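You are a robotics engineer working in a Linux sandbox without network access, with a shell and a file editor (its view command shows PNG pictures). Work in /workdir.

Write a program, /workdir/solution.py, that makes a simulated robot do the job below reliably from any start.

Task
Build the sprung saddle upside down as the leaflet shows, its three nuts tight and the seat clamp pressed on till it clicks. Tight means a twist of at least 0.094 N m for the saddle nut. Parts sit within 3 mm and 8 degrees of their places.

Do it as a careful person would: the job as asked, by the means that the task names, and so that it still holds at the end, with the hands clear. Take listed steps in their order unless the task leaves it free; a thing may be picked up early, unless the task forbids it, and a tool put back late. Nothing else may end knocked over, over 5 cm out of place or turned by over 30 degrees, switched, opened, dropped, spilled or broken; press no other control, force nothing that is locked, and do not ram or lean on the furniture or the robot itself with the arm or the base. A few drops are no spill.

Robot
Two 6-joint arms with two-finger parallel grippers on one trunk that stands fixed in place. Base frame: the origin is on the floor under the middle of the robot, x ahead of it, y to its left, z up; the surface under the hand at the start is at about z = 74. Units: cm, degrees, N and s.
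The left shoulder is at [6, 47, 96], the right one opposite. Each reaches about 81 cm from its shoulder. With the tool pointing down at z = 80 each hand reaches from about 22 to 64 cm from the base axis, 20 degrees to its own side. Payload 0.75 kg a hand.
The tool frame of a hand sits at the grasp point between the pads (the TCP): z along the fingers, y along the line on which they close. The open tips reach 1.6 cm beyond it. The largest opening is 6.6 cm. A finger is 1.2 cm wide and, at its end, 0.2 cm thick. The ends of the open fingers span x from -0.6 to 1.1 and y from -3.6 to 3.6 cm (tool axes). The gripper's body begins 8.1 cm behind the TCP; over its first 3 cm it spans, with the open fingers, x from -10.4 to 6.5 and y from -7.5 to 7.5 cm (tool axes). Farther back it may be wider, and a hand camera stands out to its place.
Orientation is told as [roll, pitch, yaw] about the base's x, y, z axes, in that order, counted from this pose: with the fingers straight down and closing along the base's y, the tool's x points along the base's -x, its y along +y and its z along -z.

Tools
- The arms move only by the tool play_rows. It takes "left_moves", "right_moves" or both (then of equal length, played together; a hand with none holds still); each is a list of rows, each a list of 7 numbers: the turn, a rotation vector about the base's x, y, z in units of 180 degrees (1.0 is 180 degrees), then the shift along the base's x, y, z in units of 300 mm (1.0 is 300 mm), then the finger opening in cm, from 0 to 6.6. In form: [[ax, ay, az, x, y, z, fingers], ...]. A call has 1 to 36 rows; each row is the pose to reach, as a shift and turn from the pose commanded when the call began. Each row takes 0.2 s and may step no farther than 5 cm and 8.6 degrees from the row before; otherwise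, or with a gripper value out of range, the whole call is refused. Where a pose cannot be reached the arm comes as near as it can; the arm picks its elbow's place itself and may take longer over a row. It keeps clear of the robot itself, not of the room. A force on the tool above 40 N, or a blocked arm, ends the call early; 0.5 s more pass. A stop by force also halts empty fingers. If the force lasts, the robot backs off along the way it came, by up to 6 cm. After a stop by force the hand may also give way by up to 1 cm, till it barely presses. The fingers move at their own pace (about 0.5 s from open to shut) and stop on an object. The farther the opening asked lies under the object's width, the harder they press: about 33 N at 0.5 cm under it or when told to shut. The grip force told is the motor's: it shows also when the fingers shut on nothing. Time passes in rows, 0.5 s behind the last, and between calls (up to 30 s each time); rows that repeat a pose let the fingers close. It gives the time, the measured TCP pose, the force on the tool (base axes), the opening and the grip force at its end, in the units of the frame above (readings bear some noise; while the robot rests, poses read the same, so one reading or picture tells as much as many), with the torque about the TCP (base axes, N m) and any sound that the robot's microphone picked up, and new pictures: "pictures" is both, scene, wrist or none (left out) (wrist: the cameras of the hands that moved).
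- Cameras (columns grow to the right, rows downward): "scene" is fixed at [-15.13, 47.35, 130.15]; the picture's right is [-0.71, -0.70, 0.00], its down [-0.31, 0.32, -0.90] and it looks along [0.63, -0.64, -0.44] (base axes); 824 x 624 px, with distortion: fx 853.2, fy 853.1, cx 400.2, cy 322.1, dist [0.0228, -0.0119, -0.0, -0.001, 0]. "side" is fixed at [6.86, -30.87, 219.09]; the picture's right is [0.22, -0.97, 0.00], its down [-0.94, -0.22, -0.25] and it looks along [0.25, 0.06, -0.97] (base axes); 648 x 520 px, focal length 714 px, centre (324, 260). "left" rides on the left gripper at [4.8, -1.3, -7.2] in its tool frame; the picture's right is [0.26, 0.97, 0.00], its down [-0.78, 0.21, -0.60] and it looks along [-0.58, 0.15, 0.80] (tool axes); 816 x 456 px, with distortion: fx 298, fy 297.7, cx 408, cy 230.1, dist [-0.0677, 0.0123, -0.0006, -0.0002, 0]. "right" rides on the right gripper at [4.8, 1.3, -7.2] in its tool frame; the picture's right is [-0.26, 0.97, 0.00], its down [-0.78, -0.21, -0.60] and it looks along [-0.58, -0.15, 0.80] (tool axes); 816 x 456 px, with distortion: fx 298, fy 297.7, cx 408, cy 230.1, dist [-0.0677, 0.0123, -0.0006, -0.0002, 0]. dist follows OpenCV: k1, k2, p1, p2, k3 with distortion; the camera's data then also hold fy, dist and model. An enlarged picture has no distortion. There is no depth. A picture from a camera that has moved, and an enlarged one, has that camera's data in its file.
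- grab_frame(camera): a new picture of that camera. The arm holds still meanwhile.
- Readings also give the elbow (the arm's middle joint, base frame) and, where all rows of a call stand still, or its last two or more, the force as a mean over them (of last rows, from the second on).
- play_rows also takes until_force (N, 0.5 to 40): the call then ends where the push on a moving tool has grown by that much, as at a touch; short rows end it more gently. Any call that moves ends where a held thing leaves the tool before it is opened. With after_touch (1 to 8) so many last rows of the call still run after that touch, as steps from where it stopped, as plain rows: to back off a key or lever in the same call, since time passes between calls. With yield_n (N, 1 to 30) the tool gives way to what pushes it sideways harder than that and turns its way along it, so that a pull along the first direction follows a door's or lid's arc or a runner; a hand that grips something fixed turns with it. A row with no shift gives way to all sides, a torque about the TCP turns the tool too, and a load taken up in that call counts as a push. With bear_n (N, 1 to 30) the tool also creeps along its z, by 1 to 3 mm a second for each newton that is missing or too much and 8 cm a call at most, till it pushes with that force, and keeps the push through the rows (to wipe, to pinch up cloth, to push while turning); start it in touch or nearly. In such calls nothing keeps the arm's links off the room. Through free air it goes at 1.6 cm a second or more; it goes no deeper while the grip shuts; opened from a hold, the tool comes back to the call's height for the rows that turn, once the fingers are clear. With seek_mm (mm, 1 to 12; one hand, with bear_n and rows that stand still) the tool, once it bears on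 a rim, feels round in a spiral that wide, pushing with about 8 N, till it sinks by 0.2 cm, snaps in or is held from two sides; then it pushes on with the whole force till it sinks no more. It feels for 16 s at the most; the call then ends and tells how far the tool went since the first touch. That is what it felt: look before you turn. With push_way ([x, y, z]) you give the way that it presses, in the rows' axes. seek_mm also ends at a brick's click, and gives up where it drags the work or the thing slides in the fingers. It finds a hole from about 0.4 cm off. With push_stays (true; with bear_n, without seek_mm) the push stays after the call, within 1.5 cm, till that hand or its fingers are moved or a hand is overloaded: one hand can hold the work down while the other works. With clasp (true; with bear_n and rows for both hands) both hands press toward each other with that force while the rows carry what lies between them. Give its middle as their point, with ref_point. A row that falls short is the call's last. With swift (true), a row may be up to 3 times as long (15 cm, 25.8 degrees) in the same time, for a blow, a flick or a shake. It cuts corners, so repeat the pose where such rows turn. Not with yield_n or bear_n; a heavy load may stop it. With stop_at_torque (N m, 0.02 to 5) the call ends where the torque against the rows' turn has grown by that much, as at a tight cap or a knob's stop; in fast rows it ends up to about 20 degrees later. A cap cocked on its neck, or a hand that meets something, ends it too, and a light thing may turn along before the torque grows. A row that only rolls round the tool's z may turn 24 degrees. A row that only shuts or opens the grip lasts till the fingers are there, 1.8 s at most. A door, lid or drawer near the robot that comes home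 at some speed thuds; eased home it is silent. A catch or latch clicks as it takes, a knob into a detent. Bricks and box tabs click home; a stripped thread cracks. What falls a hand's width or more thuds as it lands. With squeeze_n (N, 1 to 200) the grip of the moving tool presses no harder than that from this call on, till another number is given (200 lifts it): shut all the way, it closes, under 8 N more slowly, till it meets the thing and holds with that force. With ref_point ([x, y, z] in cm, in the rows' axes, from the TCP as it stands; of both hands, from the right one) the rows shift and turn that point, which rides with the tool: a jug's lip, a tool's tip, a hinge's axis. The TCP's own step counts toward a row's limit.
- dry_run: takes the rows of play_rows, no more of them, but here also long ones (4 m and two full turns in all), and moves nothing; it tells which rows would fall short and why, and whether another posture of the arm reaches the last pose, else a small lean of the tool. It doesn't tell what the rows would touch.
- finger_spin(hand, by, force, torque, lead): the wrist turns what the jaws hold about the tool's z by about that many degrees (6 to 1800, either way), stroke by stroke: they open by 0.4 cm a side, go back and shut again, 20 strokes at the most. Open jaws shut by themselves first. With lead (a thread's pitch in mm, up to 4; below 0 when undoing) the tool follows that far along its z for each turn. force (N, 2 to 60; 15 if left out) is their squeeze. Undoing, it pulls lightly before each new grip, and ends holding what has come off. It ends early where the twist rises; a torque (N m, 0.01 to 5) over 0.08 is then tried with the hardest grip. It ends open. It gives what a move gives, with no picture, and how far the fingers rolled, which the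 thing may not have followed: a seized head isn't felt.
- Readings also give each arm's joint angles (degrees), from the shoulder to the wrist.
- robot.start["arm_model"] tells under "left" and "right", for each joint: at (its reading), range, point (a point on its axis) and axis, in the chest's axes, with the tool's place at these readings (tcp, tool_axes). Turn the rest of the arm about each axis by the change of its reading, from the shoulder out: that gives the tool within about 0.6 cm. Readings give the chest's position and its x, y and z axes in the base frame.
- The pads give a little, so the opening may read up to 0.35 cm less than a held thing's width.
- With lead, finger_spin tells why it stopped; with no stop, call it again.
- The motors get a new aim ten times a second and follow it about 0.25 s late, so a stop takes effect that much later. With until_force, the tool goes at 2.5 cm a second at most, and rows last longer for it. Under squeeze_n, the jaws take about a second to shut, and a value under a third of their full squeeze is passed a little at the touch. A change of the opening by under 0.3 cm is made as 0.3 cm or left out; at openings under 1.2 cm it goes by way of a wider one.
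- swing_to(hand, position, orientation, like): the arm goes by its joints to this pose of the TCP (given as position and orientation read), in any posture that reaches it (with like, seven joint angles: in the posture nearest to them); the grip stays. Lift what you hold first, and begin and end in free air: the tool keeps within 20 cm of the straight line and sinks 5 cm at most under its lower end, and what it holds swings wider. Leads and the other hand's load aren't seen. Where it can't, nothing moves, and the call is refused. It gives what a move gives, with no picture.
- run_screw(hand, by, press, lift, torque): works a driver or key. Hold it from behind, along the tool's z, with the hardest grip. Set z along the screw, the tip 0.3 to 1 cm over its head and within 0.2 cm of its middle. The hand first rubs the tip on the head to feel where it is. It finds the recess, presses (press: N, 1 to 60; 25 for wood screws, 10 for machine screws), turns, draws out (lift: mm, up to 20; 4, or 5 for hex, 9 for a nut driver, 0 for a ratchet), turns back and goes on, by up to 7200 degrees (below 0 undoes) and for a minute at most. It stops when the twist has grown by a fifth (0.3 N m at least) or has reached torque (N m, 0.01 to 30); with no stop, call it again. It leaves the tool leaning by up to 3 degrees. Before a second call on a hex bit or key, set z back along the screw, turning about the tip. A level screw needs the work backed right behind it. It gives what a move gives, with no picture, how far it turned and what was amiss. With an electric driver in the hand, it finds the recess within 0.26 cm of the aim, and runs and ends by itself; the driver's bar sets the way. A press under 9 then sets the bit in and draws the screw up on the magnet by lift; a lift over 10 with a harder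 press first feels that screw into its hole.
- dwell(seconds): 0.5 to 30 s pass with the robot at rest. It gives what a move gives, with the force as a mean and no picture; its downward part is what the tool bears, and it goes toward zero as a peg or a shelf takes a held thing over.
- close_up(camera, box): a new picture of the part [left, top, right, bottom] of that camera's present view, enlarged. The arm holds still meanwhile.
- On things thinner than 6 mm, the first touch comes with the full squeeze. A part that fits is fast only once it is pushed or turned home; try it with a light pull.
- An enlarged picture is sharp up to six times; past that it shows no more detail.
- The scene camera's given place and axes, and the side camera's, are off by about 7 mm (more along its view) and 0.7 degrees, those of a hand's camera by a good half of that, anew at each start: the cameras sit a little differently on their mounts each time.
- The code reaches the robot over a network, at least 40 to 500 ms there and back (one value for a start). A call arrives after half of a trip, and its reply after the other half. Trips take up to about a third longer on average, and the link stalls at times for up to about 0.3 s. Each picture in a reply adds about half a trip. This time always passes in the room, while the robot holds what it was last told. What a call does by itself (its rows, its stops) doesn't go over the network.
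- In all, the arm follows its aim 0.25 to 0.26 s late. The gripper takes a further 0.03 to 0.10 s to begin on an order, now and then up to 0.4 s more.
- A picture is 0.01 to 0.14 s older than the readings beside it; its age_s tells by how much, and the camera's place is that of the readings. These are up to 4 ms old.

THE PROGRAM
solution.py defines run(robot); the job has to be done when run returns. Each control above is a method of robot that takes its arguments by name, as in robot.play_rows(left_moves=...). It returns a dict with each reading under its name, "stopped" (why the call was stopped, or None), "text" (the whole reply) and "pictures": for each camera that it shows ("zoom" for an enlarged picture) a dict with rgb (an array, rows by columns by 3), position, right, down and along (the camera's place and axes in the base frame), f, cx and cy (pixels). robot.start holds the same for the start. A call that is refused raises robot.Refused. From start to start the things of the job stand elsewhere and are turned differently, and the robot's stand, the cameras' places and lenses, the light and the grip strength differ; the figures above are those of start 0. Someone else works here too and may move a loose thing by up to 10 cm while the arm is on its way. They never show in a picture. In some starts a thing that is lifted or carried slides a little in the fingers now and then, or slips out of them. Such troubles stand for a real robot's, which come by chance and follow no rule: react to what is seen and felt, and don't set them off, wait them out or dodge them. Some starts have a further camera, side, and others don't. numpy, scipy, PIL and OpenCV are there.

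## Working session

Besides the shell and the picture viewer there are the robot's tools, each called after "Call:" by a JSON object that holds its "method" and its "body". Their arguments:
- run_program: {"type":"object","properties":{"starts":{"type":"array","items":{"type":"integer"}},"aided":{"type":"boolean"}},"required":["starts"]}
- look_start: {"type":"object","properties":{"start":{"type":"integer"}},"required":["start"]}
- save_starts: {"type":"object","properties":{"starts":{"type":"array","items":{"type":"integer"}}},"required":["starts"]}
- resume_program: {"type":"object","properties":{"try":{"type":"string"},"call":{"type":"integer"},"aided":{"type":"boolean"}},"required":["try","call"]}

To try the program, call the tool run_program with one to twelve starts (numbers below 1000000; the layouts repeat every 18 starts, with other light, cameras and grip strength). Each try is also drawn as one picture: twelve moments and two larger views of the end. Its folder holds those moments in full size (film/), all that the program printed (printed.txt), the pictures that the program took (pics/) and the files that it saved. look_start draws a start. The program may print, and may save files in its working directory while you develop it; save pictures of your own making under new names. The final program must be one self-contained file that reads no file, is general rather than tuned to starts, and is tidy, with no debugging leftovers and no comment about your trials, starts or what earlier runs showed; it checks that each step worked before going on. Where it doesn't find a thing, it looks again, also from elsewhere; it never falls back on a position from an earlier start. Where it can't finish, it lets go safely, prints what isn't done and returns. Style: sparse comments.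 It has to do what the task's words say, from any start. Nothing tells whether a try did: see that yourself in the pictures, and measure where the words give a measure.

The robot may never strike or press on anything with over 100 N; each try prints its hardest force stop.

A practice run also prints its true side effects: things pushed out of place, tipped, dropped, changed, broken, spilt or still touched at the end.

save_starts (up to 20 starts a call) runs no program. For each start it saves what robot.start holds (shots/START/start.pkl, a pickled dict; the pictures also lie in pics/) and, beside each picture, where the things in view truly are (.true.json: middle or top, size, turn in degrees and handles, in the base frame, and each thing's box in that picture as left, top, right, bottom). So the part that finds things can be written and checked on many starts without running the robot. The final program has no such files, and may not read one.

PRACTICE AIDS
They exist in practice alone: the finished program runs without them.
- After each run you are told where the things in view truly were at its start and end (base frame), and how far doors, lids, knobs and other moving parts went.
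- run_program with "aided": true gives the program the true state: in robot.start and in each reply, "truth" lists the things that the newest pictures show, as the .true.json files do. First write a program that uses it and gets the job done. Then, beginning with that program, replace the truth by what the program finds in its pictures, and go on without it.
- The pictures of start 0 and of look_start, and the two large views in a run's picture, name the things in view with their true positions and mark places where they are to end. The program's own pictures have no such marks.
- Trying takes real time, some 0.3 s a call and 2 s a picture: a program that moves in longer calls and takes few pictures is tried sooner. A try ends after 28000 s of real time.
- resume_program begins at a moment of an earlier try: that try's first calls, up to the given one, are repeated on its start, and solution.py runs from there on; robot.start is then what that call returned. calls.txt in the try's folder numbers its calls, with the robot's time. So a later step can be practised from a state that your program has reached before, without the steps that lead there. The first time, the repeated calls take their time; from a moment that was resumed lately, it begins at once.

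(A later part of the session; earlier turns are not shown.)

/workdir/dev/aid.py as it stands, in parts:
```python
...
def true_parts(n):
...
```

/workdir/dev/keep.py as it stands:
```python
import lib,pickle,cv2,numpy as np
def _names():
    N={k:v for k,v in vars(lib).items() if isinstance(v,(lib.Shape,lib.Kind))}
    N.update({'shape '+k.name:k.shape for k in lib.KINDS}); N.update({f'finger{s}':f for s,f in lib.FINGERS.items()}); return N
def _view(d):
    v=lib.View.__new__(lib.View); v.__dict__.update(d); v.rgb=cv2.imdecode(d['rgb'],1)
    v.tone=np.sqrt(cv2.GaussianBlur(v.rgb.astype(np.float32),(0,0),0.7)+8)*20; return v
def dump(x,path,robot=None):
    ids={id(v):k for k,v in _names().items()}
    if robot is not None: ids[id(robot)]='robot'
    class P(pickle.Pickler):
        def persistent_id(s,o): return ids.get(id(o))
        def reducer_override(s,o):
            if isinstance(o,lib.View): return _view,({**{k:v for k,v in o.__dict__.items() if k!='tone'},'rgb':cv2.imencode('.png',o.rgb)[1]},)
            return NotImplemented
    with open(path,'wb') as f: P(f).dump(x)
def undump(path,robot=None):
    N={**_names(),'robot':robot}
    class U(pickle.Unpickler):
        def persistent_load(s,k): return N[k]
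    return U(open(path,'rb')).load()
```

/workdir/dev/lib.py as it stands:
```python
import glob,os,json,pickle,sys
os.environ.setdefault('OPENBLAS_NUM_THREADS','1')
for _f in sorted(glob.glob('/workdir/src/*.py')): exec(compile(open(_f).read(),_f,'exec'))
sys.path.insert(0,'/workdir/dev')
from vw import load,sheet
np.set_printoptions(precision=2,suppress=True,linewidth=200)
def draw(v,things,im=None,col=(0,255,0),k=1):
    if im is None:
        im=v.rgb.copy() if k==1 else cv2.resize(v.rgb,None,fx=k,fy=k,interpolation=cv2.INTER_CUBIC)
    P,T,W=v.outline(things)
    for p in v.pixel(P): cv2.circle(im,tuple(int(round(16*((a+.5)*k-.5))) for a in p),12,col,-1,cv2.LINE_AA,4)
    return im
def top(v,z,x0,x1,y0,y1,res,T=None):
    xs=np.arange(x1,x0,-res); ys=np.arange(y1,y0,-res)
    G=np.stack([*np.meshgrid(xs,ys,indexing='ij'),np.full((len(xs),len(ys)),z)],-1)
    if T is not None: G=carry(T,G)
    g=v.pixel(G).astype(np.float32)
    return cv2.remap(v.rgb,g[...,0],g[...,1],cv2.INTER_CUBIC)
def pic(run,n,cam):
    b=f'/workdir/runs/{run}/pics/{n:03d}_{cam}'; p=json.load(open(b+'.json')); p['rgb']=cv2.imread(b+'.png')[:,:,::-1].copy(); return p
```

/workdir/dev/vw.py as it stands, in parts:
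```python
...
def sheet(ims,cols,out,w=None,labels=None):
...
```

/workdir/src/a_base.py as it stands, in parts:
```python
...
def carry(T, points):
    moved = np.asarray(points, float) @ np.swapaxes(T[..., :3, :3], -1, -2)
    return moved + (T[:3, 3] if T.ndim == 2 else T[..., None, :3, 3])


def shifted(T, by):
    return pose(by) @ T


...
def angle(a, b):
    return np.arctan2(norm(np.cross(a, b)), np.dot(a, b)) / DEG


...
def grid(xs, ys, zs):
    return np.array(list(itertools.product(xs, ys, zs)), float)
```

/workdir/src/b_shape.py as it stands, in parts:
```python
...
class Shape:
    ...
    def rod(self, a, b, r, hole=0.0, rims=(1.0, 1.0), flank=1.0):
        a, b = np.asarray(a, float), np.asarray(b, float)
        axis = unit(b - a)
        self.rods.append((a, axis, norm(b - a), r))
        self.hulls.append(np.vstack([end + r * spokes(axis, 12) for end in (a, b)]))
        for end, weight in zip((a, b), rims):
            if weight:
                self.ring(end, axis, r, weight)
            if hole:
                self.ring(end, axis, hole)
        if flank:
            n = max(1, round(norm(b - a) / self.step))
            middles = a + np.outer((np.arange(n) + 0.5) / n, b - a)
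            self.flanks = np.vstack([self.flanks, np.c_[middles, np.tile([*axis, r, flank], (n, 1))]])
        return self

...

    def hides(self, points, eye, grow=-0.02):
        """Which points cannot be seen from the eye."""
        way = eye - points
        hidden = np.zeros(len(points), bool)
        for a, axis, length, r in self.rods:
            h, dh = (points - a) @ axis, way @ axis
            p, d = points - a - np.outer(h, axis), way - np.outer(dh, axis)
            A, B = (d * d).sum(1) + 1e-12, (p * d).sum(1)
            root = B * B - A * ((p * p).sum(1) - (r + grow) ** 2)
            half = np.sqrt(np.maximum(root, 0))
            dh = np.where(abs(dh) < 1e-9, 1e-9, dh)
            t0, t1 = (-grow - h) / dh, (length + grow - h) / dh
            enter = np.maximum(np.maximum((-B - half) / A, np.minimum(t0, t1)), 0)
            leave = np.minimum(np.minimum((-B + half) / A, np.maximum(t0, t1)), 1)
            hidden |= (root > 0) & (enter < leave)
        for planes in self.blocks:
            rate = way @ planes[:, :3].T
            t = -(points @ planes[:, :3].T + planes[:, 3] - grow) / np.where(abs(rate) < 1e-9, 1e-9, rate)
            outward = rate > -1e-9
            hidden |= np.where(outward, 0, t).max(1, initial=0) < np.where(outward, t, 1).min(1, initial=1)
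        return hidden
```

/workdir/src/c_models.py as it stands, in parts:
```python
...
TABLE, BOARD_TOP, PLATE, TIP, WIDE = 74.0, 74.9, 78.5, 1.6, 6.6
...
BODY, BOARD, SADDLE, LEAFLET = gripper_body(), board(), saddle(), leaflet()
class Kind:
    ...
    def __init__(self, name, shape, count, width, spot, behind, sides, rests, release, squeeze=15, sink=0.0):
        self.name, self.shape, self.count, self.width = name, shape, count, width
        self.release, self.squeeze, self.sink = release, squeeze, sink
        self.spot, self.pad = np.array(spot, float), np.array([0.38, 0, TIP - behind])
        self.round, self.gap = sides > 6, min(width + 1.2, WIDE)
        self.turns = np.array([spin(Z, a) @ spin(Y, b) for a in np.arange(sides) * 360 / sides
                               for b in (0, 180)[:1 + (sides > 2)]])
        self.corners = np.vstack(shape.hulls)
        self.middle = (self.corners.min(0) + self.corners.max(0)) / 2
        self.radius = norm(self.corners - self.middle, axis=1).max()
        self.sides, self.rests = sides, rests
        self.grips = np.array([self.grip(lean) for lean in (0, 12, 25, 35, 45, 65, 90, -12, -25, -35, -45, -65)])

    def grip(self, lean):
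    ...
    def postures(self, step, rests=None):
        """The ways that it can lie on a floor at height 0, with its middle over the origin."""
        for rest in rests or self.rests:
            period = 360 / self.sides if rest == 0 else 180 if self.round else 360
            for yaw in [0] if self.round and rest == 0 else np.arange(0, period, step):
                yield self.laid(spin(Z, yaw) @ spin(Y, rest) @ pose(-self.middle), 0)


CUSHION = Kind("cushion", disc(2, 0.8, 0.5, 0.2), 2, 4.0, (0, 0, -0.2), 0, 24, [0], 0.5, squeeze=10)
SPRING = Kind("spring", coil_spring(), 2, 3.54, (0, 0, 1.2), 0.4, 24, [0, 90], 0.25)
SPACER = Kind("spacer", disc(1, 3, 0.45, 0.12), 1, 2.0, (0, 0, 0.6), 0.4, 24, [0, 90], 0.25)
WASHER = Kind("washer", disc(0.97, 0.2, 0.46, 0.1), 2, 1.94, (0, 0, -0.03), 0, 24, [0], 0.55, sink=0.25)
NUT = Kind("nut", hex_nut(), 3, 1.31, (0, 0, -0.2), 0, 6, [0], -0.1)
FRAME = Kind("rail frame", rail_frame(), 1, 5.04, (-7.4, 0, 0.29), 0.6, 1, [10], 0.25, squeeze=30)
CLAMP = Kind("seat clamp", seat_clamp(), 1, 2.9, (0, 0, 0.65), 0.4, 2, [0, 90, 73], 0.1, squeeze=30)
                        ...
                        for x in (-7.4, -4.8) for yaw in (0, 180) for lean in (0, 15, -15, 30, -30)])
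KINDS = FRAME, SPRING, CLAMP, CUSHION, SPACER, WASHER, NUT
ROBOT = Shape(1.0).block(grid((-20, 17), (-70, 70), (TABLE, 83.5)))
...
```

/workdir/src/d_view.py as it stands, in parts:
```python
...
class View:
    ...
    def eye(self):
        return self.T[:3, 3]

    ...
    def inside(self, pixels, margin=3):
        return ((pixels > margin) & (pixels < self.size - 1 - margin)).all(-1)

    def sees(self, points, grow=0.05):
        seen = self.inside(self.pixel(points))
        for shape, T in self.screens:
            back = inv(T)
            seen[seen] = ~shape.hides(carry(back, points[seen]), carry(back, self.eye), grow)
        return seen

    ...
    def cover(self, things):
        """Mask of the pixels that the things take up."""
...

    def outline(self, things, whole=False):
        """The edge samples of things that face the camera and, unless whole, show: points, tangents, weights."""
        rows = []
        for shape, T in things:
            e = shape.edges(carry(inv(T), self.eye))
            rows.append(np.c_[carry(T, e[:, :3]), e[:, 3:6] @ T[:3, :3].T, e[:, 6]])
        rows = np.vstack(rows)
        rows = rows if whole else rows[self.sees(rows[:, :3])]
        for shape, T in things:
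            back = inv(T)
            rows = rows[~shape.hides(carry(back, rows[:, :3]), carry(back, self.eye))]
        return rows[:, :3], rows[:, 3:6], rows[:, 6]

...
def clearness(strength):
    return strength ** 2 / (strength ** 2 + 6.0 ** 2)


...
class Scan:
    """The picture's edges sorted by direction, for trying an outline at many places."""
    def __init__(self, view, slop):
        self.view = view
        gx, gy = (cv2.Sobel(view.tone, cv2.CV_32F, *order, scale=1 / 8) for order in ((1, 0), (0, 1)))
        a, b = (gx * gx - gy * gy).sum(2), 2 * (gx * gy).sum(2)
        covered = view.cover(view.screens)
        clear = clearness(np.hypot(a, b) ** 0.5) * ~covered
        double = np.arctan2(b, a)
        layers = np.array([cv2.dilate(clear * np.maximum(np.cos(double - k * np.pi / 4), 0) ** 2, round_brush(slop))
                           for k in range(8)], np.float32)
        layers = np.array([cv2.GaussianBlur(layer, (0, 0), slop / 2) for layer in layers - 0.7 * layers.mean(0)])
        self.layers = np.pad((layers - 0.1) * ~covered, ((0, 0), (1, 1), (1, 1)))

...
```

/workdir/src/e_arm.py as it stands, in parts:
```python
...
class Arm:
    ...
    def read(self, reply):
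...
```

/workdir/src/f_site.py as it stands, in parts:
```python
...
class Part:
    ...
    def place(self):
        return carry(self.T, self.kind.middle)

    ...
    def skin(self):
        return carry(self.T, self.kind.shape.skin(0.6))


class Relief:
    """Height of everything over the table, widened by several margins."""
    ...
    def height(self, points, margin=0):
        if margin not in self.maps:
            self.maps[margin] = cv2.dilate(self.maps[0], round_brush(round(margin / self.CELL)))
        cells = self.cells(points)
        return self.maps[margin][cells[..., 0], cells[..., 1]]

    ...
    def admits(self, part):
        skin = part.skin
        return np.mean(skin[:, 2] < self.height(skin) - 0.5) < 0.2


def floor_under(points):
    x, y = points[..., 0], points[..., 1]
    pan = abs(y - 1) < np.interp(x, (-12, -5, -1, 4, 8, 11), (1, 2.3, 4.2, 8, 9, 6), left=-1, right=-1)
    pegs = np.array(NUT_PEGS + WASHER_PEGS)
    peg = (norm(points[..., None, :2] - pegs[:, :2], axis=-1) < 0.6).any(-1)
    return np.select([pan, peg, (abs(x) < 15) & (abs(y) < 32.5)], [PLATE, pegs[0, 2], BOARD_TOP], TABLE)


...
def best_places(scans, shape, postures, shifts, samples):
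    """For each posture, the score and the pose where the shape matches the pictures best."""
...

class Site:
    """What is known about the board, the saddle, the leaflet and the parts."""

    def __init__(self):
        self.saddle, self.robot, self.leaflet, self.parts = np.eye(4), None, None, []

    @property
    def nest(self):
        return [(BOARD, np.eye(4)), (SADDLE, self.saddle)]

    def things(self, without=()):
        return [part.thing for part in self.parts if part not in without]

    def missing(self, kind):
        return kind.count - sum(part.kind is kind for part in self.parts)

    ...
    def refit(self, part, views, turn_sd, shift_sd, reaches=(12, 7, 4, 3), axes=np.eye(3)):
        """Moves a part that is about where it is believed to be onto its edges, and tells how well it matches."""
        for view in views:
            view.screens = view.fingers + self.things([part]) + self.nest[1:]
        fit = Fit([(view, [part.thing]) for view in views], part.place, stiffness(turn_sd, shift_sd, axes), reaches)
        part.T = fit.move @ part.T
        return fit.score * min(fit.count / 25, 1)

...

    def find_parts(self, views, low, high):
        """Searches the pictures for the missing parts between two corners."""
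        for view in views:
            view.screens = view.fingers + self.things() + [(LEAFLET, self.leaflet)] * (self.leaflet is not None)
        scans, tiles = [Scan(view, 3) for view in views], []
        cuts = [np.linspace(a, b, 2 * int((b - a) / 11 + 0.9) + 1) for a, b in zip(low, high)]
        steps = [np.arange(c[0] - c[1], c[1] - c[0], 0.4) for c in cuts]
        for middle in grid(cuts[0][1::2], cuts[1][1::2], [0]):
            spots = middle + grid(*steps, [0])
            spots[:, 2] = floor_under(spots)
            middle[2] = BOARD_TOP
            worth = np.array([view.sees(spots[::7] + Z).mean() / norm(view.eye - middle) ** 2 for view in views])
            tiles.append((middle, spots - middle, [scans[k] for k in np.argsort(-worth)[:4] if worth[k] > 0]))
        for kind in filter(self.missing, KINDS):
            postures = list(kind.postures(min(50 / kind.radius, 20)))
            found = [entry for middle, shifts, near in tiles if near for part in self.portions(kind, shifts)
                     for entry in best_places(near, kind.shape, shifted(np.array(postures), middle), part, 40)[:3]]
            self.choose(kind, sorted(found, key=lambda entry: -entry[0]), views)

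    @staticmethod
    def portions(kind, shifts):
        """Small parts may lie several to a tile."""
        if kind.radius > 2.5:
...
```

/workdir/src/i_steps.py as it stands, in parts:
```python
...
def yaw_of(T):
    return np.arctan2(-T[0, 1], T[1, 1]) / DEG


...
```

View /tmp/a.png

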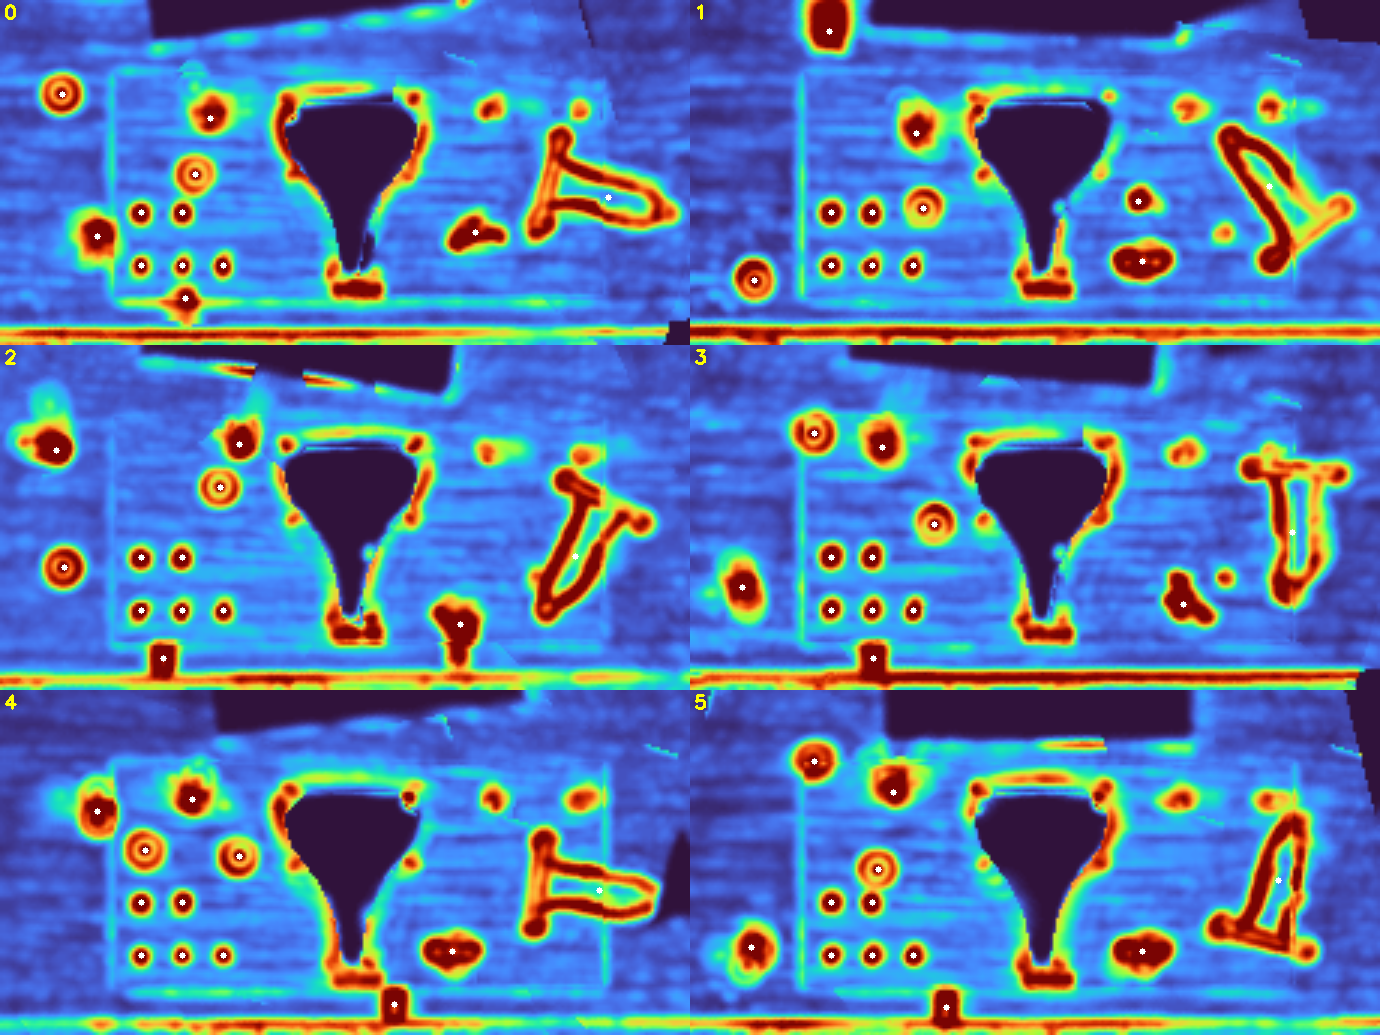

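```bash
cd /workdir; python - <<'EOF'
p='src/f_site.py'; s=open(p).read()
a=s.index('    def find_parts(')
s=s[:a]+'''    def find_parts(self, views, low, high):
        """Searches the pictures for the missing parts between two corners."""
        for view in views:
            view.screens = view.fingers + self.things() + [(LEAFLET, self.leaflet)] * (self.leaflet is not None)
        chart, relief, scored = Chart(views, self.nest, low, high), self.relief(), []
        for kind in filter(self.missing, KINDS):
            tried = []
            for part in filter(relief.admits, chart.likely(kind)):
                if sum(norm(part.place - place) < kind.radius for place in tried) < 2 + (kind.sides <= 2):
                    tried.append(part.place)
                    near = chart.views_of(part.place)
                    self.refit(part, near, 8, 0.5, (8, 6, 4))
                    doubt = 0.08 * sum(kind is k and norm(part.place - place) < 1 for k, place in self.mistaken)
                    scored.append((self.refit(part, near, 5, 0.2, (4, 3)) - doubt, part))
                if len(tried) > 5 + 3 * self.missing(kind):
                    break
        self.scored = scored
        for score, part in sorted(scored, key=lambda entry: -entry[0]):
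            if score > 0.36 and self.missing(part.kind) and relief.admits(part):
                self.parts.append(part)
                relief = self.relief()
'''
s=s.replace('''class Site:''','''class Chart:
    """A plan of the places where the pictures show edges that nothing known accounts for."""

    CELL = 0.4

    def __init__(self, views, known, low, high):
        xs, ys = (np.arange(a, b, self.CELL) for a, b in zip(low, high))
        self.spots, self.scans = grid(xs, ys, [0]), {view: Scan(view, 3) for view in views}
        self.spots[:, 2] = floor_under(self.spots)
        edges, free = sum(view.busy(self.spots + 0.6 * Z, known) for view in views)
        self.busy = (edges > 0.05 * free).reshape(len(xs), len(ys)).astype(np.float32)
        self.tiles = np.floor(self.spots[:, :2] / 4.8) @ [100, 1]

    def views_of(self, place):
        around = place + grid((-1.5, 0, 1.5), (-1.5, 0, 1.5), [0.5])
        worth = {view: view.sees(around).mean() / norm(view.eye - place) ** 2 for view in self.scans}
        return sorted(worth, key=lambda view: -worth[view])[:4]

    def likely(self, kind):
        """Parts of the kind where they would match the pictures, the best first."""
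        found, near = [], {}
        for T in kind.postures(min(50 / kind.radius, 20), kind.rests + kind.leans):
            cells = np.round(carry(T, kind.shape.skin(0.3))[:, :2] / self.CELL).astype(int)
            foot = np.zeros(2 * abs(cells).max(0) + 1, np.float32)
            foot[tuple((cells + abs(cells).max(0)).T)] = 1
            fitting = cv2.filter2D(self.busy, -1, foot / foot.sum()).ravel() > 0.7
            for tile in np.unique(self.tiles[fitting]):
                spots = self.spots[fitting & (self.tiles == tile)]
                middle = spots.mean(0)
                if tile not in near:
                    near[tile] = [self.scans[view] for view in self.views_of(middle)]
                found += best_places(near[tile], kind.shape, [shifted(T, middle)], spots - middle, 40)
        return [Part(kind, T) for _, T in sorted(found, key=lambda entry: -entry[0])]


class Site:''')
s=s.replace("self.saddle, self.robot, self.leaflet, self.parts = np.eye(4), None, None, []","self.saddle, self.robot, self.leaflet = np.eye(4), None, None\n        self.parts, self.mistaken = [], []")
open(p,'w').write(s)

p='src/d_view.py'; s=open(p).read()
s=s.replace('''    def outline(self, things, whole=False):''','''    def slopes(self):
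        """The strength of the edge at each pixel, and twice its direction."""
        gx, gy = (cv2.Sobel(self.tone, cv2.CV_32F, *order, scale=1 / 8) for order in ((1, 0), (0, 1)))
        a, b = (gx * gx - gy * gy).sum(2), 2 * (gx * gy).sum(2)
        return np.hypot(a, b) ** 0.5, np.arctan2(b, a)

    def busy(self, points, known):
        """How much edge shows round each point, apart from that of known things, and how much picture."""
        free = (~self.cover(self.screens)).astype(np.float32)
        for pixel in self.pixel(self.outline(known, whole=True)[0]).clip(-99, 999).astype(int):
            cv2.circle(free, pixel.tolist(), 2, 0, -1)
        at = self.pixel(points)
        weight = self.inside(at) / norm(points - self.eye, axis=1) ** 4
        columns, rows = at.clip(0, self.size - 1).astype(int).T
        layers = clearness(self.slopes()[0] / 2) ** 2 * free, free
        return np.array([weight * cv2.GaussianBlur(layer, (0, 0), 5)[rows, columns] for layer in layers])

    def outline(self, things, whole=False):''')
s=s.replace('''        gx, gy = (cv2.Sobel(view.tone, cv2.CV_32F, *order, scale=1 / 8) for order in ((1, 0), (0, 1)))
        a, b = (gx * gx - gy * gy).sum(2), 2 * (gx * gy).sum(2)
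        covered = view.cover(view.screens)
        clear = clearness(np.hypot(a, b) ** 0.5) * ~covered
        double = np.arctan2(b, a)
''','''        (strength, double), covered = view.slopes(), view.cover(view.screens)
        clear = clearness(strength) * ~covered
''')
open(p,'w').write(s)

p='src/c_models.py'; s=open(p).read()
s=s.replace('''        self.sides, self.rests = sides, rests
''','''        self.sides, self.rests = sides, rests
        self.leans = [22] if rests == [0] else []
''')
s=s.replace('''            period = 360 / self.sides if rest == 0 else 180 if self.round else 360
            for yaw in [0] if self.round and rest == 0 else np.arange(0, period, step):''','''            period = 360 / self.sides if rest == 0 else 180 if self.round and rest == 90 else 360
            for yaw in np.arange(0, period, 60 if rest in self.leans else step):''')
open(p,'w').write(s)
EOF
cat > dev/v3.py <<'EOF'
from aid import *
from keep import *
import time
verbose='-v' in sys.argv
for run in [a for a in sys.argv[1:] if a[0]!='-']:
    views,low,high,site=undump(sorted(glob.glob(f'/workdir/runs/{run}/views_*.pkl'),key=lambda f:int(f.split('_')[-1][:-4]))[0])
    site.mistaken=[]; t=time.process_time(); site.find_parts(views,low,high); t=time.process_time()-t
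    P=true_parts(int(run.split('start')[1]))[0]; out=[]
    for k in KINDS:
        true=[carry(Ts[0],k.middle) for kk,Ts in P if kk is k]
        S=[(s,p) for s,p in site.scored if p.kind is k]
        good=[max([s for s,p in S if norm(p.place-c)<.45],default=0) for c in true]
        bad=max([(s,p) for s,p in S if all(norm(p.place-c)>=.45 for c in true)],default=(0,None),key=lambda e:e[0])
        ok=sum(any(norm(p.place-c)<.45 for p in site.parts if p.kind is k) for c in true)==k.count
        out.append(f"{k.name[:3]}{'' if ok else '!!'} {min(good,default=0):.2f}/{bad[0]:.2f}"+(f'@{bad[1].place.round().astype(int)}' if bad[0]>.36 and verbose else ''))
    print(run,f'{t:.0f}s',' '.join(out),flush=True)
EOF
(python dev/v3.py -v 019_start{0,1,3} & python dev/v3.py -v 019_start{4,11,14}; wait)
```

```text
019_start0 49s rai 0.66/0.15 spr 0.57/0.34 sea!! 0.00/0.43@[15  0 76] cus 0.74/0.29 spa 0.80/0.27 was!! 0.91/0.39@[-10  18  76] nut 0.55/0.36
019_start4 56s rai 0.59/0.18 spr 0.65/0.34 sea!! 0.00/0.38@[15  0 76] cus 0.75/0.33 spa 0.68/0.35 was!! 0.91/0.36@[-10  18  76] nut 0.57/0.37@[-3 29 76]
019_start1 57s rai 0.66/0.18 spr!! 0.35/0.36 sea 0.58/0.38@[15  1 76] cus 0.75/0.34 spa 0.76/0.36 was!! 0.91/0.47@[  7 -24  75] nut 0.53/0.37@[-3 29 76]
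019_start11 58s rai 0.64/0.39@[ -2 -32  76] spr 0.52/0.38@[12 10 77] sea 0.51/0.31 cus 0.74/0.33 spa 0.64/0.35 was!! 0.86/0.38@[-10  24  76] nut 0.48/0.27
019_start3 53s rai 0.66/0.33 spr 0.51/0.34 sea 0.52/0.40@[13 -6 76] cus 0.79/0.35 spa 0.75/0.33 was!! 0.90/0.41@[  6 -27  76] nut 0.52/0.34
019_start14 52s rai 0.68/0.19 spr 0.63/0.32 sea 0.57/0.35 cus 0.73/0.30 spa 0.68/0.42@[-4 23 77] was!! 0.93/0.38@[-10  18  76] nut 0.55/0.36
```

```bash
cd /workdir; cat > dev/v4.py <<'EOF'
from aid import *
from keep import *
import cProfile,pstats
run,kind=sys.argv[1],globals()[sys.argv[2]]
views,low,high,site=undump(sorted(glob.glob(f'/workdir/runs/{run}/views_*.pkl'))[0]); site.mistaken=[]
for v in views: v.screens=v.fingers+[(LEAFLET,site.leaflet)]
ch=Chart(views,site.nest,low,high); L=ch.likely(kind); rel=site.relief()
true=[Ts for k,Ts in true_parts(int(run.split('start')[1]))[0] if k is kind]
print(len(L))
for Ts in true:
    c=carry(Ts[0],kind.middle); print(c,[(i,p.place-c,round(yaw_of(p.T)),round(angle(p.T[:3,2],Z)),rel.admits(p)) for i,p in enumerate(L) if norm(p.place-c)<1.2][:4])
    near=ch.views_of(c); ims=[]
    for T in Ts:
        p=Part(kind,T); site.refit(p,near,8,.5,(8,6,4)); print(yaw_of(T),site.refit(p,near,5,.2,(4,3)),p.place-c,angle(p.T[:3,2],Z))
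        for v in near:
            x,y=v.pixel(c).astype(int); im=draw(v,[p.thing],k=4); ims.append(cv2.getRectSubPix(im,(380,300),(4.*x,4.*y)))
sheet(ims,4,'/tmp/a.png')
if len(sys.argv)>3:
    cProfile.run('site.find_parts(views,low,high)','/tmp/prof'); pstats.Stats('/tmp/prof').sort_stats('cumtime').print_stats(16)
EOF
python dev/v4.py 019_start4 CLAMP;  python dev/v4.py 019_start0 CLAMP p | cut -c1-170
```

```text
6265
[ -9.69 -17.91  76.3 ] [(32, array([-0.11, -0.09,  0.03]), 131, 90, np.True_), (46, array([ 0.29, -0.09,  0.03]), 131, 90, np.True_), (121, array([-0.11, -0.09,  0.03]), 118, 90, np.True_), (131, array([-0.11, -0.09,  0.04]), 131, 73, np.True_)]
-53.99999999999999 0.16901070921864061 [ 0.28 -0.35  0.18] 94.6229338279767
126.00000000000003 0.4863457171475758 [ 0.05 -0.12  0.16] 94.34431242937116
5409
[ -6.11 -15.5   76.3 ] [(87, array([-0.09, -0.1 ,  0.03]), 13, 90, np.True_), (164, array([-0.09, -0.1 ,  0.04]), 13, 73, np.True_), (196, array([-0.09, -0.1 ,  0.03]), 0
-170.0 0.15798253241630006 [-0.27 -0.36  0.32] 94.54491072654817
9.999999999999998 0.497280841014506 [-0.05 -0.03  0.05] 93.53027483505628
Fri Dec 25 11:06:46 2026    /tmp/prof

         28358548 function calls in 50.391 seconds

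   Ordered by: cumulative time
   List reduced from 279 to 16 due to restriction <16>

   ncalls  tottime  percall  cumtime  percall filename:lineno(function)
        1    0.000    0.000   50.391   50.391 {built-in method builtins.exec}
        1    0.001    0.001   50.391   50.391 <string>:1(<module>)
        1    0.005    0.005   50.391   50.391 /workdir/src/f_site.py:224(find_parts)
        7    0.321    0.046   43.552    6.222 /workdir/src/f_site.py:98(likely)
    12980    0.058    0.000   37.280    0.003 {built-in method builtins.sum}
    10850    0.049    0.000   37.077    0.003 /workdir/src/f_site.py:71(best_places)
    54250    0.047    0.000   36.878    0.001 /workdir/src/f_site.py:75(<genexpr>)
    43400    2.494    0.000   36.831    0.001 /workdir/src/d_view.py:194(scores)
    44970    0.741    0.000   30.971    0.001 /workdir/src/d_view.py:91(outline)
    75100   13.656    0.000   27.958    0.000 /workdir/src/b_shape.py:88(hides)
  1757309   11.908    0.000   11.908    0.000 {method 'reduce' of 'numpy.ufunc' objects}
    10040    0.139    0.000    9.506    0.001 /workdir/src/d_view.py:49(sees)
      848    0.023    0.000    6.363    0.008 /workdir/src/f_site.py:93(views_of)
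   148313    1.612    0.000    5.995    0.000 /workdir/src/d_view.py:32(pixel)
      156    0.003    0.000    5.407    0.035 /workdir/src/f_site.py:203(refit)
      156    0.078    0.001    5.386    0.035 /workdir/src/d_view.py:139(__init__)
```

View /tmp/a.png

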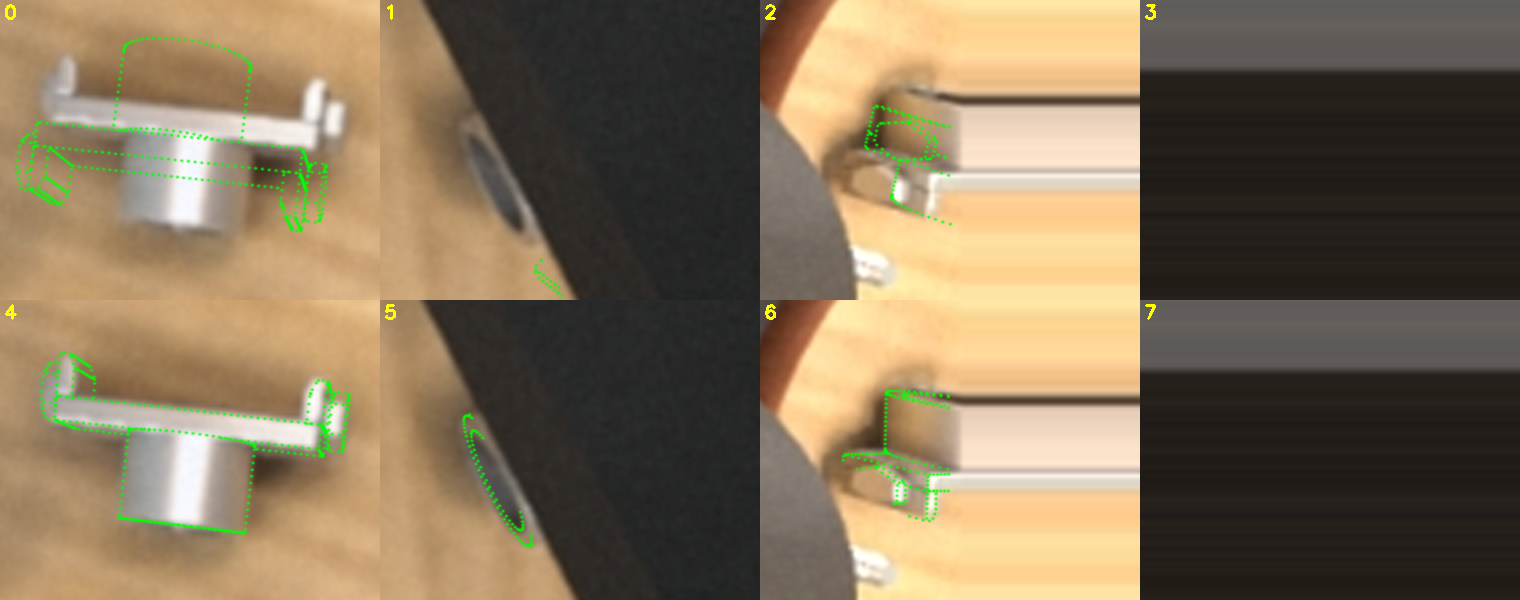

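```bash
cd /workdir; python - <<'EOF'
p='src/f_site.py'; s=open(p).read()
a=s.index('    def find_parts(')
s=s[:a]+'''    def find_parts(self, views, low, high):
        """Searches the pictures for the missing parts between two corners: first round the saddle, then in it."""
        scored = self.scored = []
        for in_pan in (False, True):
            if not any(map(self.missing, KINDS)):
                break
            for view in views:
                view.screens = view.fingers + self.things() + self.nest[1:] * (not in_pan)
                view.screens += [] if self.leaflet is None else [(LEAFLET, self.leaflet)]
            chart = Chart(views, self.nest, low, high, in_pan)
            for kind in filter(self.missing, KINDS):
                scored += self.measure_likely(chart, kind)
                for part in self.take_on(scored, 0.52):
                    chart.erase(part)
        self.take_on(scored, 0.36)

    def measure_likely(self, chart, kind):
        tried, scored = [], []
        for part in filter(self.relief().admits, chart.likely(kind)):
            if sum(norm(part.place - place) < kind.radius for place in tried) < 2 + 2 * (kind.sides <= 2):
                tried.append(part.place)
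                near = chart.views_of(part.place)
                self.refit(part, near, 8, 0.5, (8, 6, 4))
                doubt = 0.08 * sum(kind is k and norm(part.place - place) < 1 for k, place in self.mistaken)
                scored.append((self.refit(part, near, 5, 0.2, (4, 3)) - doubt, part))
            if len(tried) > 6 + 3 * self.missing(kind):
                break
        return scored

    def take_on(self, scored, least):
        new = []
        for score, part in sorted(scored, key=lambda entry: -entry[0]):
            if score > least and self.missing(part.kind) and self.relief().admits(part):
                if all(norm(part.place - other.place) > 1 for other in self.parts):
                    self.parts.append(part)
                    new.append(part)
        return new
'''
a=s.index('    def __init__(self, views, known, low, high):'); b=s.index('    def likely(')
s=s[:a]+'''    def __init__(self, views, known, low, high, in_pan):
        xs, ys = (np.arange(a, b, self.CELL) for a, b in zip(low, high))
        self.spots, self.scans = grid(xs, ys, [0]), {view: Scan(view, 3) for view in views}
        self.spots[:, 2] = floor_under(self.spots)
        edges, free = sum(view.busy(self.spots + 0.6 * Z, known) for view in views)
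        self.busy = np.minimum(edges / (0.14 * free + 1e-9), 1).reshape(len(xs), len(ys))
        self.wanted = (self.spots[:, 2] == PLATE) == in_pan
        self.tiles = np.floor(self.spots[:, :2] / 4.8) @ [100, 1]

    def erase(self, part):
        self.busy.flat[Relief([part.thing]).height(self.spots, 0.6) > TABLE] = 0

    def views_of(self, place):
        around = place + grid((-1.5, 0, 1.5), (-1.5, 0, 1.5), [0.5])
        worth = {view: view.sees(around).mean() / norm(view.eye - place) ** 2 for view in self.scans}
        ranked = sorted(worth, key=lambda view: -worth[view])
        return [view for view in ranked[:4] if worth[view] >= 0.3 * worth[ranked[0]]]

'''+s[b:]
s=s.replace("fitting = cv2.filter2D(self.busy, -1, foot / foot.sum()).ravel() > 0.7","fitting = self.wanted & (cv2.filter2D(self.busy, -1, foot / foot.sum()).ravel() > (0.45 if kind is FRAME else 0.7))")
open(p,'w').write(s)
p='src/c_models.py'; s=open(p).read()
s=s.replace("KINDS = FRAME, SPRING, CLAMP, CUSHION, SPACER, WASHER, NUT","KINDS = CUSHION, SPACER, WASHER, NUT, SPRING, FRAME, CLAMP")
open(p,'w').write(s)
EOF
sed -i 's/v.screens=v.fingers+\[(LEAFLET,site.leaflet)\]/v.screens=v.fingers+[(LEAFLET,site.leaflet)]+site.nest[1:]/; s/Chart(views,site.nest,low,high)/Chart(views,site.nest,low,high,False)/' dev/v4.py
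(python dev/v3.py -v 019_start{0,1,3} & python dev/v3.py -v 019_start{4,11,14}; wait); python dev/v4.py 019_start1 SPRING
```

```text
019_start0 43s cus 0.74/0.28 spa 0.80/0.62@[  6 -27  77] was 0.91/0.39@[  6 -27  75] nut 0.53/0.29 spr 0.57/0.34 rai 0.66/0.15 sea 0.52/0.32
019_start4 49s cus 0.75/0.33 spa 0.67/0.37@[  8 -27  77] was 0.91/0.38@[-10  18  76] nut 0.57/0.24 spr 0.65/0.42@[  7 -32  77] rai 0.59/0.16 sea 0.49/0.36
019_start11 47s cus 0.74/0.33 spa 0.64/0.40@[-4 24 77] was 0.86/0.46@[  5 -25  75] nut 0.48/0.25 spr 0.52/0.37@[ -2 -34  75] rai 0.64/0.39@[ -2 -32  76] sea 0.53/0.30
019_start1 62s cus 0.75/0.34 spa 0.89/0.36 was 0.91/0.47@[  7 -24  75] nut 0.53/0.29 spr!! 0.35/0.44@[ -3 -31  77] rai 0.67/0.17 sea 0.58/0.29
019_start14 43s cus 0.73/0.30 spa 0.68/0.41@[ -7 -23  76] was 0.93/0.41@[ -7 -23  76] nut 0.55/0.28 spr 0.63/0.55@[  2 -31  76] rai 0.69/0.43@[  0 -31  76] sea 0.59/0.40@[14  2 76]
019_start3 53s cus 0.79/0.33 spa 0.75/0.35 was 0.90/0.42@[  6 -27  76] nut 0.52/0.28 spr 0.51/0.32 rai 0.66/0.33 sea 0.52/0.36@[-15   0  76]
688
[20.7 29.3 75.7] [(1, array([ 0.3 , -0.5 ,  0.05]), 166, 90, np.True_), (2, array([ 0.3 , -0.1 ,  0.05]), 0, 90, np.True_), (3, array([ 0.3 , -0.1 ,  0.05]), 166, 90, np.True_), (4, array([ 0.3 , -0.5 ,  0.05]), 0, 90, np.True_)]
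89.00000000000001 0.13503608025638916 [0.03 0.22 0.08] 87.89497941831523
179.0 0.3903852444199959 [0.03 0.04 0.12] 90.67346463854267
-91.0 0.13452722451967047 [0.05 0.22 0.09] 92.03519622797103
-1.0000000000000029 0.3927731096033038 [0.03 0.04 0.12] 89.32723134652572
[ 7.1 17.6 77.4] [(0, array([-0.1, -0. ,  0. ]), 0, 0, np.True_), (13, array([ 0.7 ,  0.4 , -0.75]), 17, 90, np.True_), (26, array([ 0.7 , -0.  , -0.75]), 33, 90, np.True_), (40, array([-0.1 , -0.  , -0.75]), 0, 90, np.True_)]
21.0 0.6549275574320028 [-0.01  0.03  0.04] 0.7067980182403675
```

View /tmp/a.png

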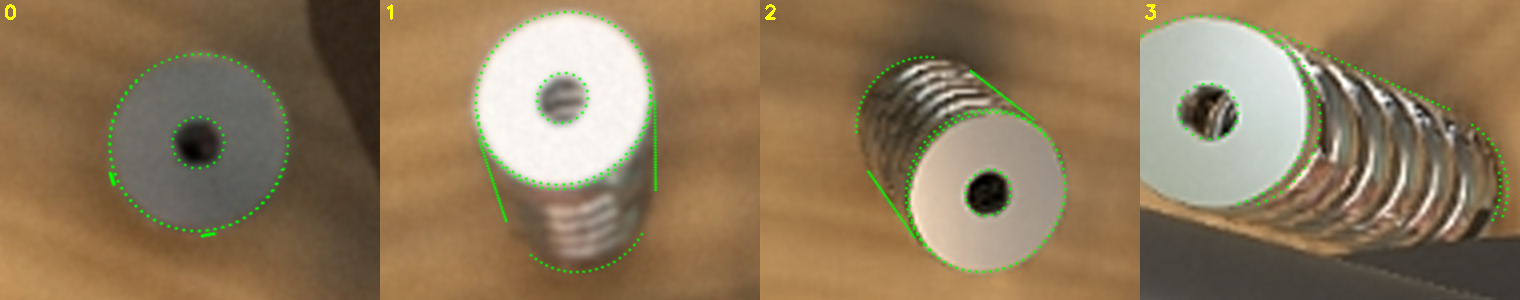

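```bash
cd /workdir; sed -i 's/^KINDS = .*/KINDS = FRAME, CUSHION, WASHER, SPACER, NUT, SPRING, CLAMP/' src/c_models.py; sed -i 's/^for Ts in true:/for Ts in true[:1]:/; s/    for T in Ts:/    for T in Ts[1:2]:/' dev/v4.py; python dev/v4.py 019_start1 SPRING p | cut -c1-150 | grep -v '^$'
```

```text
688
[20.7 29.3 75.7] [(1, array([ 0.3 , -0.5 ,  0.05]), 166, 90, np.True_), (2, array([ 0.3 , -0.1 ,  0.05]), 0, 90, np.True_), (3, array([ 0.3 , -0.1 ,  
179.0 0.3903852444199959 [0.03 0.04 0.12] 90.67346463854267
Fri Dec 25 11:11:57 2026    /tmp/prof
         34766241 function calls in 81.424 seconds
   Ordered by: cumulative time
   List reduced from 285 to 16 due to restriction <16>
   ncalls  tottime  percall  cumtime  percall filename:lineno(function)
        1    0.000    0.000   81.424   81.424 {built-in method builtins.exec}
        1    0.001    0.001   81.424   81.424 <string>:1(<module>)
        1    0.000    0.000   81.423   81.423 /workdir/src/f_site.py:229(find_parts)
        8    0.007    0.001   79.696    9.962 /workdir/src/f_site.py:245(measure_likely)
        8    0.414    0.052   68.626    8.578 /workdir/src/f_site.py:103(likely)
    13355    0.074    0.000   59.151    0.004 {built-in method builtins.sum}
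    95733   28.365    0.000   59.150    0.001 /workdir/src/b_shape.py:88(hides)
    10671    0.070    0.000   58.571    0.005 /workdir/src/f_site.py:71(best_places)
    43561    0.051    0.000   58.310    0.001 /workdir/src/f_site.py:75(<genexpr>)
    32890    2.045    0.000   58.258    0.002 /workdir/src/d_view.py:194(scores)
    34545    0.727    0.000   57.846    0.002 /workdir/src/d_view.py:91(outline)
  2904553   22.015    0.000   22.015    0.000 {method 'reduce' of 'numpy.ufunc' objects}
     8925    0.298    0.000   17.170    0.002 /workdir/src/d_view.py:49(sees)
  1854653    0.575    0.000   16.886    0.000 {method 'sum' of 'numpy.ndarray' objects}
      729    0.028    0.000   10.724    0.015 /workdir/src/f_site.py:97(views_of)
```

View /tmp/a.png

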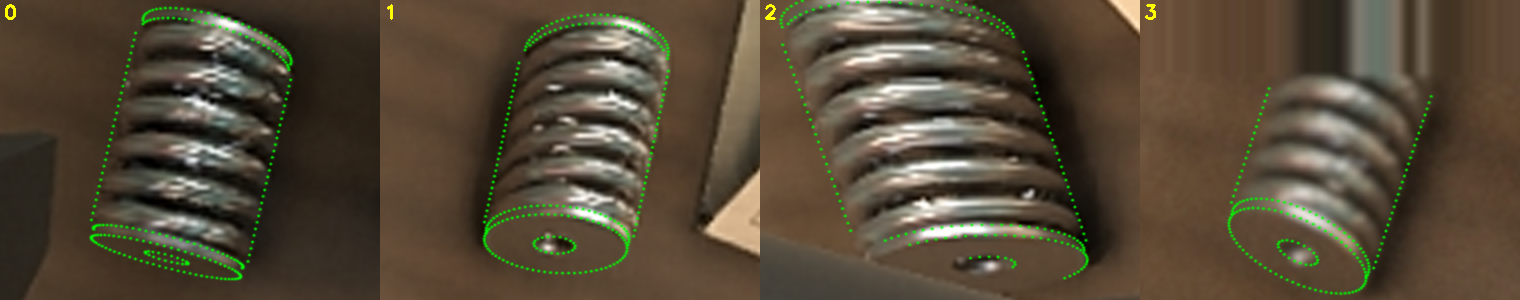

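```bash
cd /workdir; python - <<'EOF'
p='src/b_shape.py'; s=open(p).read()
a=s.index('    def hides(')
s=s[:a]+'''    @functools.cached_property
    def solids(self):
        """The rods as columns, and the blocks' planes, filled up to one number by repeating them."""
        most = max(map(len, self.blocks), default=1)
        planes = np.array([np.resize(block, (most, 4)) for block in self.blocks]).reshape(-1, most, 4)
        return np.split(np.reshape(self.rods, (-1, 8)), [3, 6, 7], axis=1), planes.transpose(1, 0, 2)

    def hides(self, points, eye, grow=-0.02):
        """Which points cannot be seen from the eye."""
        ((a, axis, length, r), planes), way = self.solids, eye - points
        hidden = np.zeros(len(points), bool)
        if self.rods:
            h, dh = axis @ points.T - (a * axis).sum(1, keepdims=True), nonzero(axis @ way.T)
            A = (way * way).sum(1) - dh * dh + 1e-9
            B = (points * way).sum(1) - a @ way.T - h * dh
            C = (points * points).sum(1) - 2 * a @ points.T + (a * a).sum(1, keepdims=True) - h * h - (r + grow) ** 2
            half = np.sqrt(np.maximum(B * B - A * C, 0))
            t0, t1 = (-grow - h) / dh, (length + grow - h) / dh
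            enter = np.maximum(np.maximum((-B - half) / A, np.minimum(t0, t1)), 0)
            leave = np.minimum(np.minimum((-B + half) / A, np.maximum(t0, t1)), 1)
            hidden |= (enter < leave).any(0)
        if self.blocks:
            rate = nonzero(planes[..., :3] @ way.T)
            t = (grow - planes[..., :3] @ points.T - planes[..., 3:]) / rate
            hidden |= (np.where(rate > 0, 0, t).max(0, initial=0) < np.where(rate > 0, t, 1).min(0, initial=1)).any(0)
        return hidden


def nonzero(values):
    return np.where(abs(values) < 1e-9, 1e-9, values)
'''
s=s.replace("self.rods.append((a, axis, norm(b - a), r))","self.rods.append([*a, *axis, norm(b - a), r])")
open(p,'w').write(s)

p='src/f_site.py'; s=open(p).read()
a=s.index('    def likely('); b=s.index('class Site:')
s=s[:a]+'''    def filling(self, shape, T):
        """For each spot, how busy the plan is under the shape when it is shifted there."""
        cells = np.round(carry(T, shape.skin(0.3))[:, :2] / self.CELL).astype(int)
        foot = np.zeros(2 * abs(cells).max(0) + 1)
        foot[tuple((cells + abs(cells).max(0)).T)] = 1
        return self.wanted * cv2.filter2D(np.minimum(self.busy / 0.14, 1), -1, foot / foot.sum()).ravel()

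    def under(self, part):
        return Relief([part.thing]).height(self.spots, 0.4).reshape(self.busy.shape) > TABLE

    def likely(self, kind):
        """Parts of the kind where they would match the pictures, the best first."""
        postures = list(kind.postures(min(50 / kind.radius, 20), kind.rests + kind.leans))
        fillings, found, near = np.array([self.filling(kind.shape, T) for T in postures]), [], {}
        for T, fitting in zip(postures, fillings > max(0.4, 0.8 * fillings.max())):
            for tile in np.unique(self.tiles[fitting]):
                spots = self.spots[fitting & (self.tiles == tile)]
                middle = spots.mean(0)
                if tile not in near:
                    near[tile] = [self.scans[view] for view in self.views_of(middle)]
                found += best_places(near[tile], kind.shape, [shifted(T, middle)], spots - middle, 40)
        return [Part(kind, T) for _, T in sorted(found, key=lambda entry: -entry[0])]


'''+s[b:]
s=s.replace('''    def erase(self, part):
        self.busy.flat[Relief([part.thing]).height(self.spots, 0.6) > TABLE] = 0

''','')
s=s.replace("self.busy = np.minimum(edges / (0.14 * free + 1e-9), 1).reshape(len(xs), len(ys))","self.busy = (edges / (free + 1e-8)).reshape(len(xs), len(ys))")
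s=s.replace('''                for part in self.take_on(scored, 0.52):
                    chart.erase(part)
        self.take_on(scored, 0.36)''','''                for part in self.take_on(scored, 0.58):
                    chart.busy[chart.under(part)] = 0
        self.take_on(scored, 0.42)''')
s=s.replace('''                scored.append((self.refit(part, near, 5, 0.2, (4, 3)) - doubt, part))''','''                score = self.refit(part, near, 5, 0.2, (4, 3))
                scored.append((score + 0.3 * chart.busy[chart.under(part)].mean() - doubt, part))''')
open(p,'w').write(s)
EOF
(python dev/v3.py -v 019_start{0,1,3} & python dev/v3.py -v 019_start{4,11,14}; wait)
```

```text
019_start0 10s rai 0.72/0.00 cus 0.78/0.35 was 0.99/0.44@[-10  18  76] spa 0.88/0.65@[ -5 -17  76] nut 0.59/0.32 spr 0.63/0.40@[-7 35 76] sea 0.60/0.44@[-20  22  75]
019_start4 12s rai 0.64/0.16 cus 0.80/0.41@[-8 40 75] was 1.02/0.44@[-11  18  76] spa 0.77/0.47@[-10 -17  76] nut 0.66/0.39@[-14   1  75] spr 0.74/0.27 sea 0.58/0.57@[-1  2 80]
019_start1 13s rai 0.73/0.00 cus 0.80/0.47@[21 29 75] was 1.01/0.68@[ -2 -12  76] spa 0.98/0.46@[21 29 75] nut 0.61/0.48@[22 29 74] spr!! 0.48/0.48@[21 29 75] sea 0.66/0.33
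019_start11 11s rai 0.70/0.53@[ -2 -32  76] cus 0.79/0.41@[ 8 35 75] was 0.95/0.42@[-10  24  76] spa 0.74/0.40@[-10 -14  76] nut 0.54/0.33 spr 0.59/0.31 sea 0.61/0.36
019_start14 10s rai 0.76/0.50@[  0 -31  76] cus 0.79/0.38@[12 21 76] was 1.02/0.48@[-11  18  76] spa 0.79/0.41@[-10 -12  77] nut 0.62/0.36@[-9 39 75] spr 0.71/0.30 sea 0.68/0.42@[14  0 76]
019_start3 11s rai 0.74/0.39@[ -3 -28  76] cus 0.84/0.40@[13 16 76] was 0.99/0.50@[-16  26  75] spa 0.85/0.43@[11 40 75] nut 0.60/0.45@[10 40 75] spr 0.62/0.31 sea 0.61/0.41@[-15   0  76]
```

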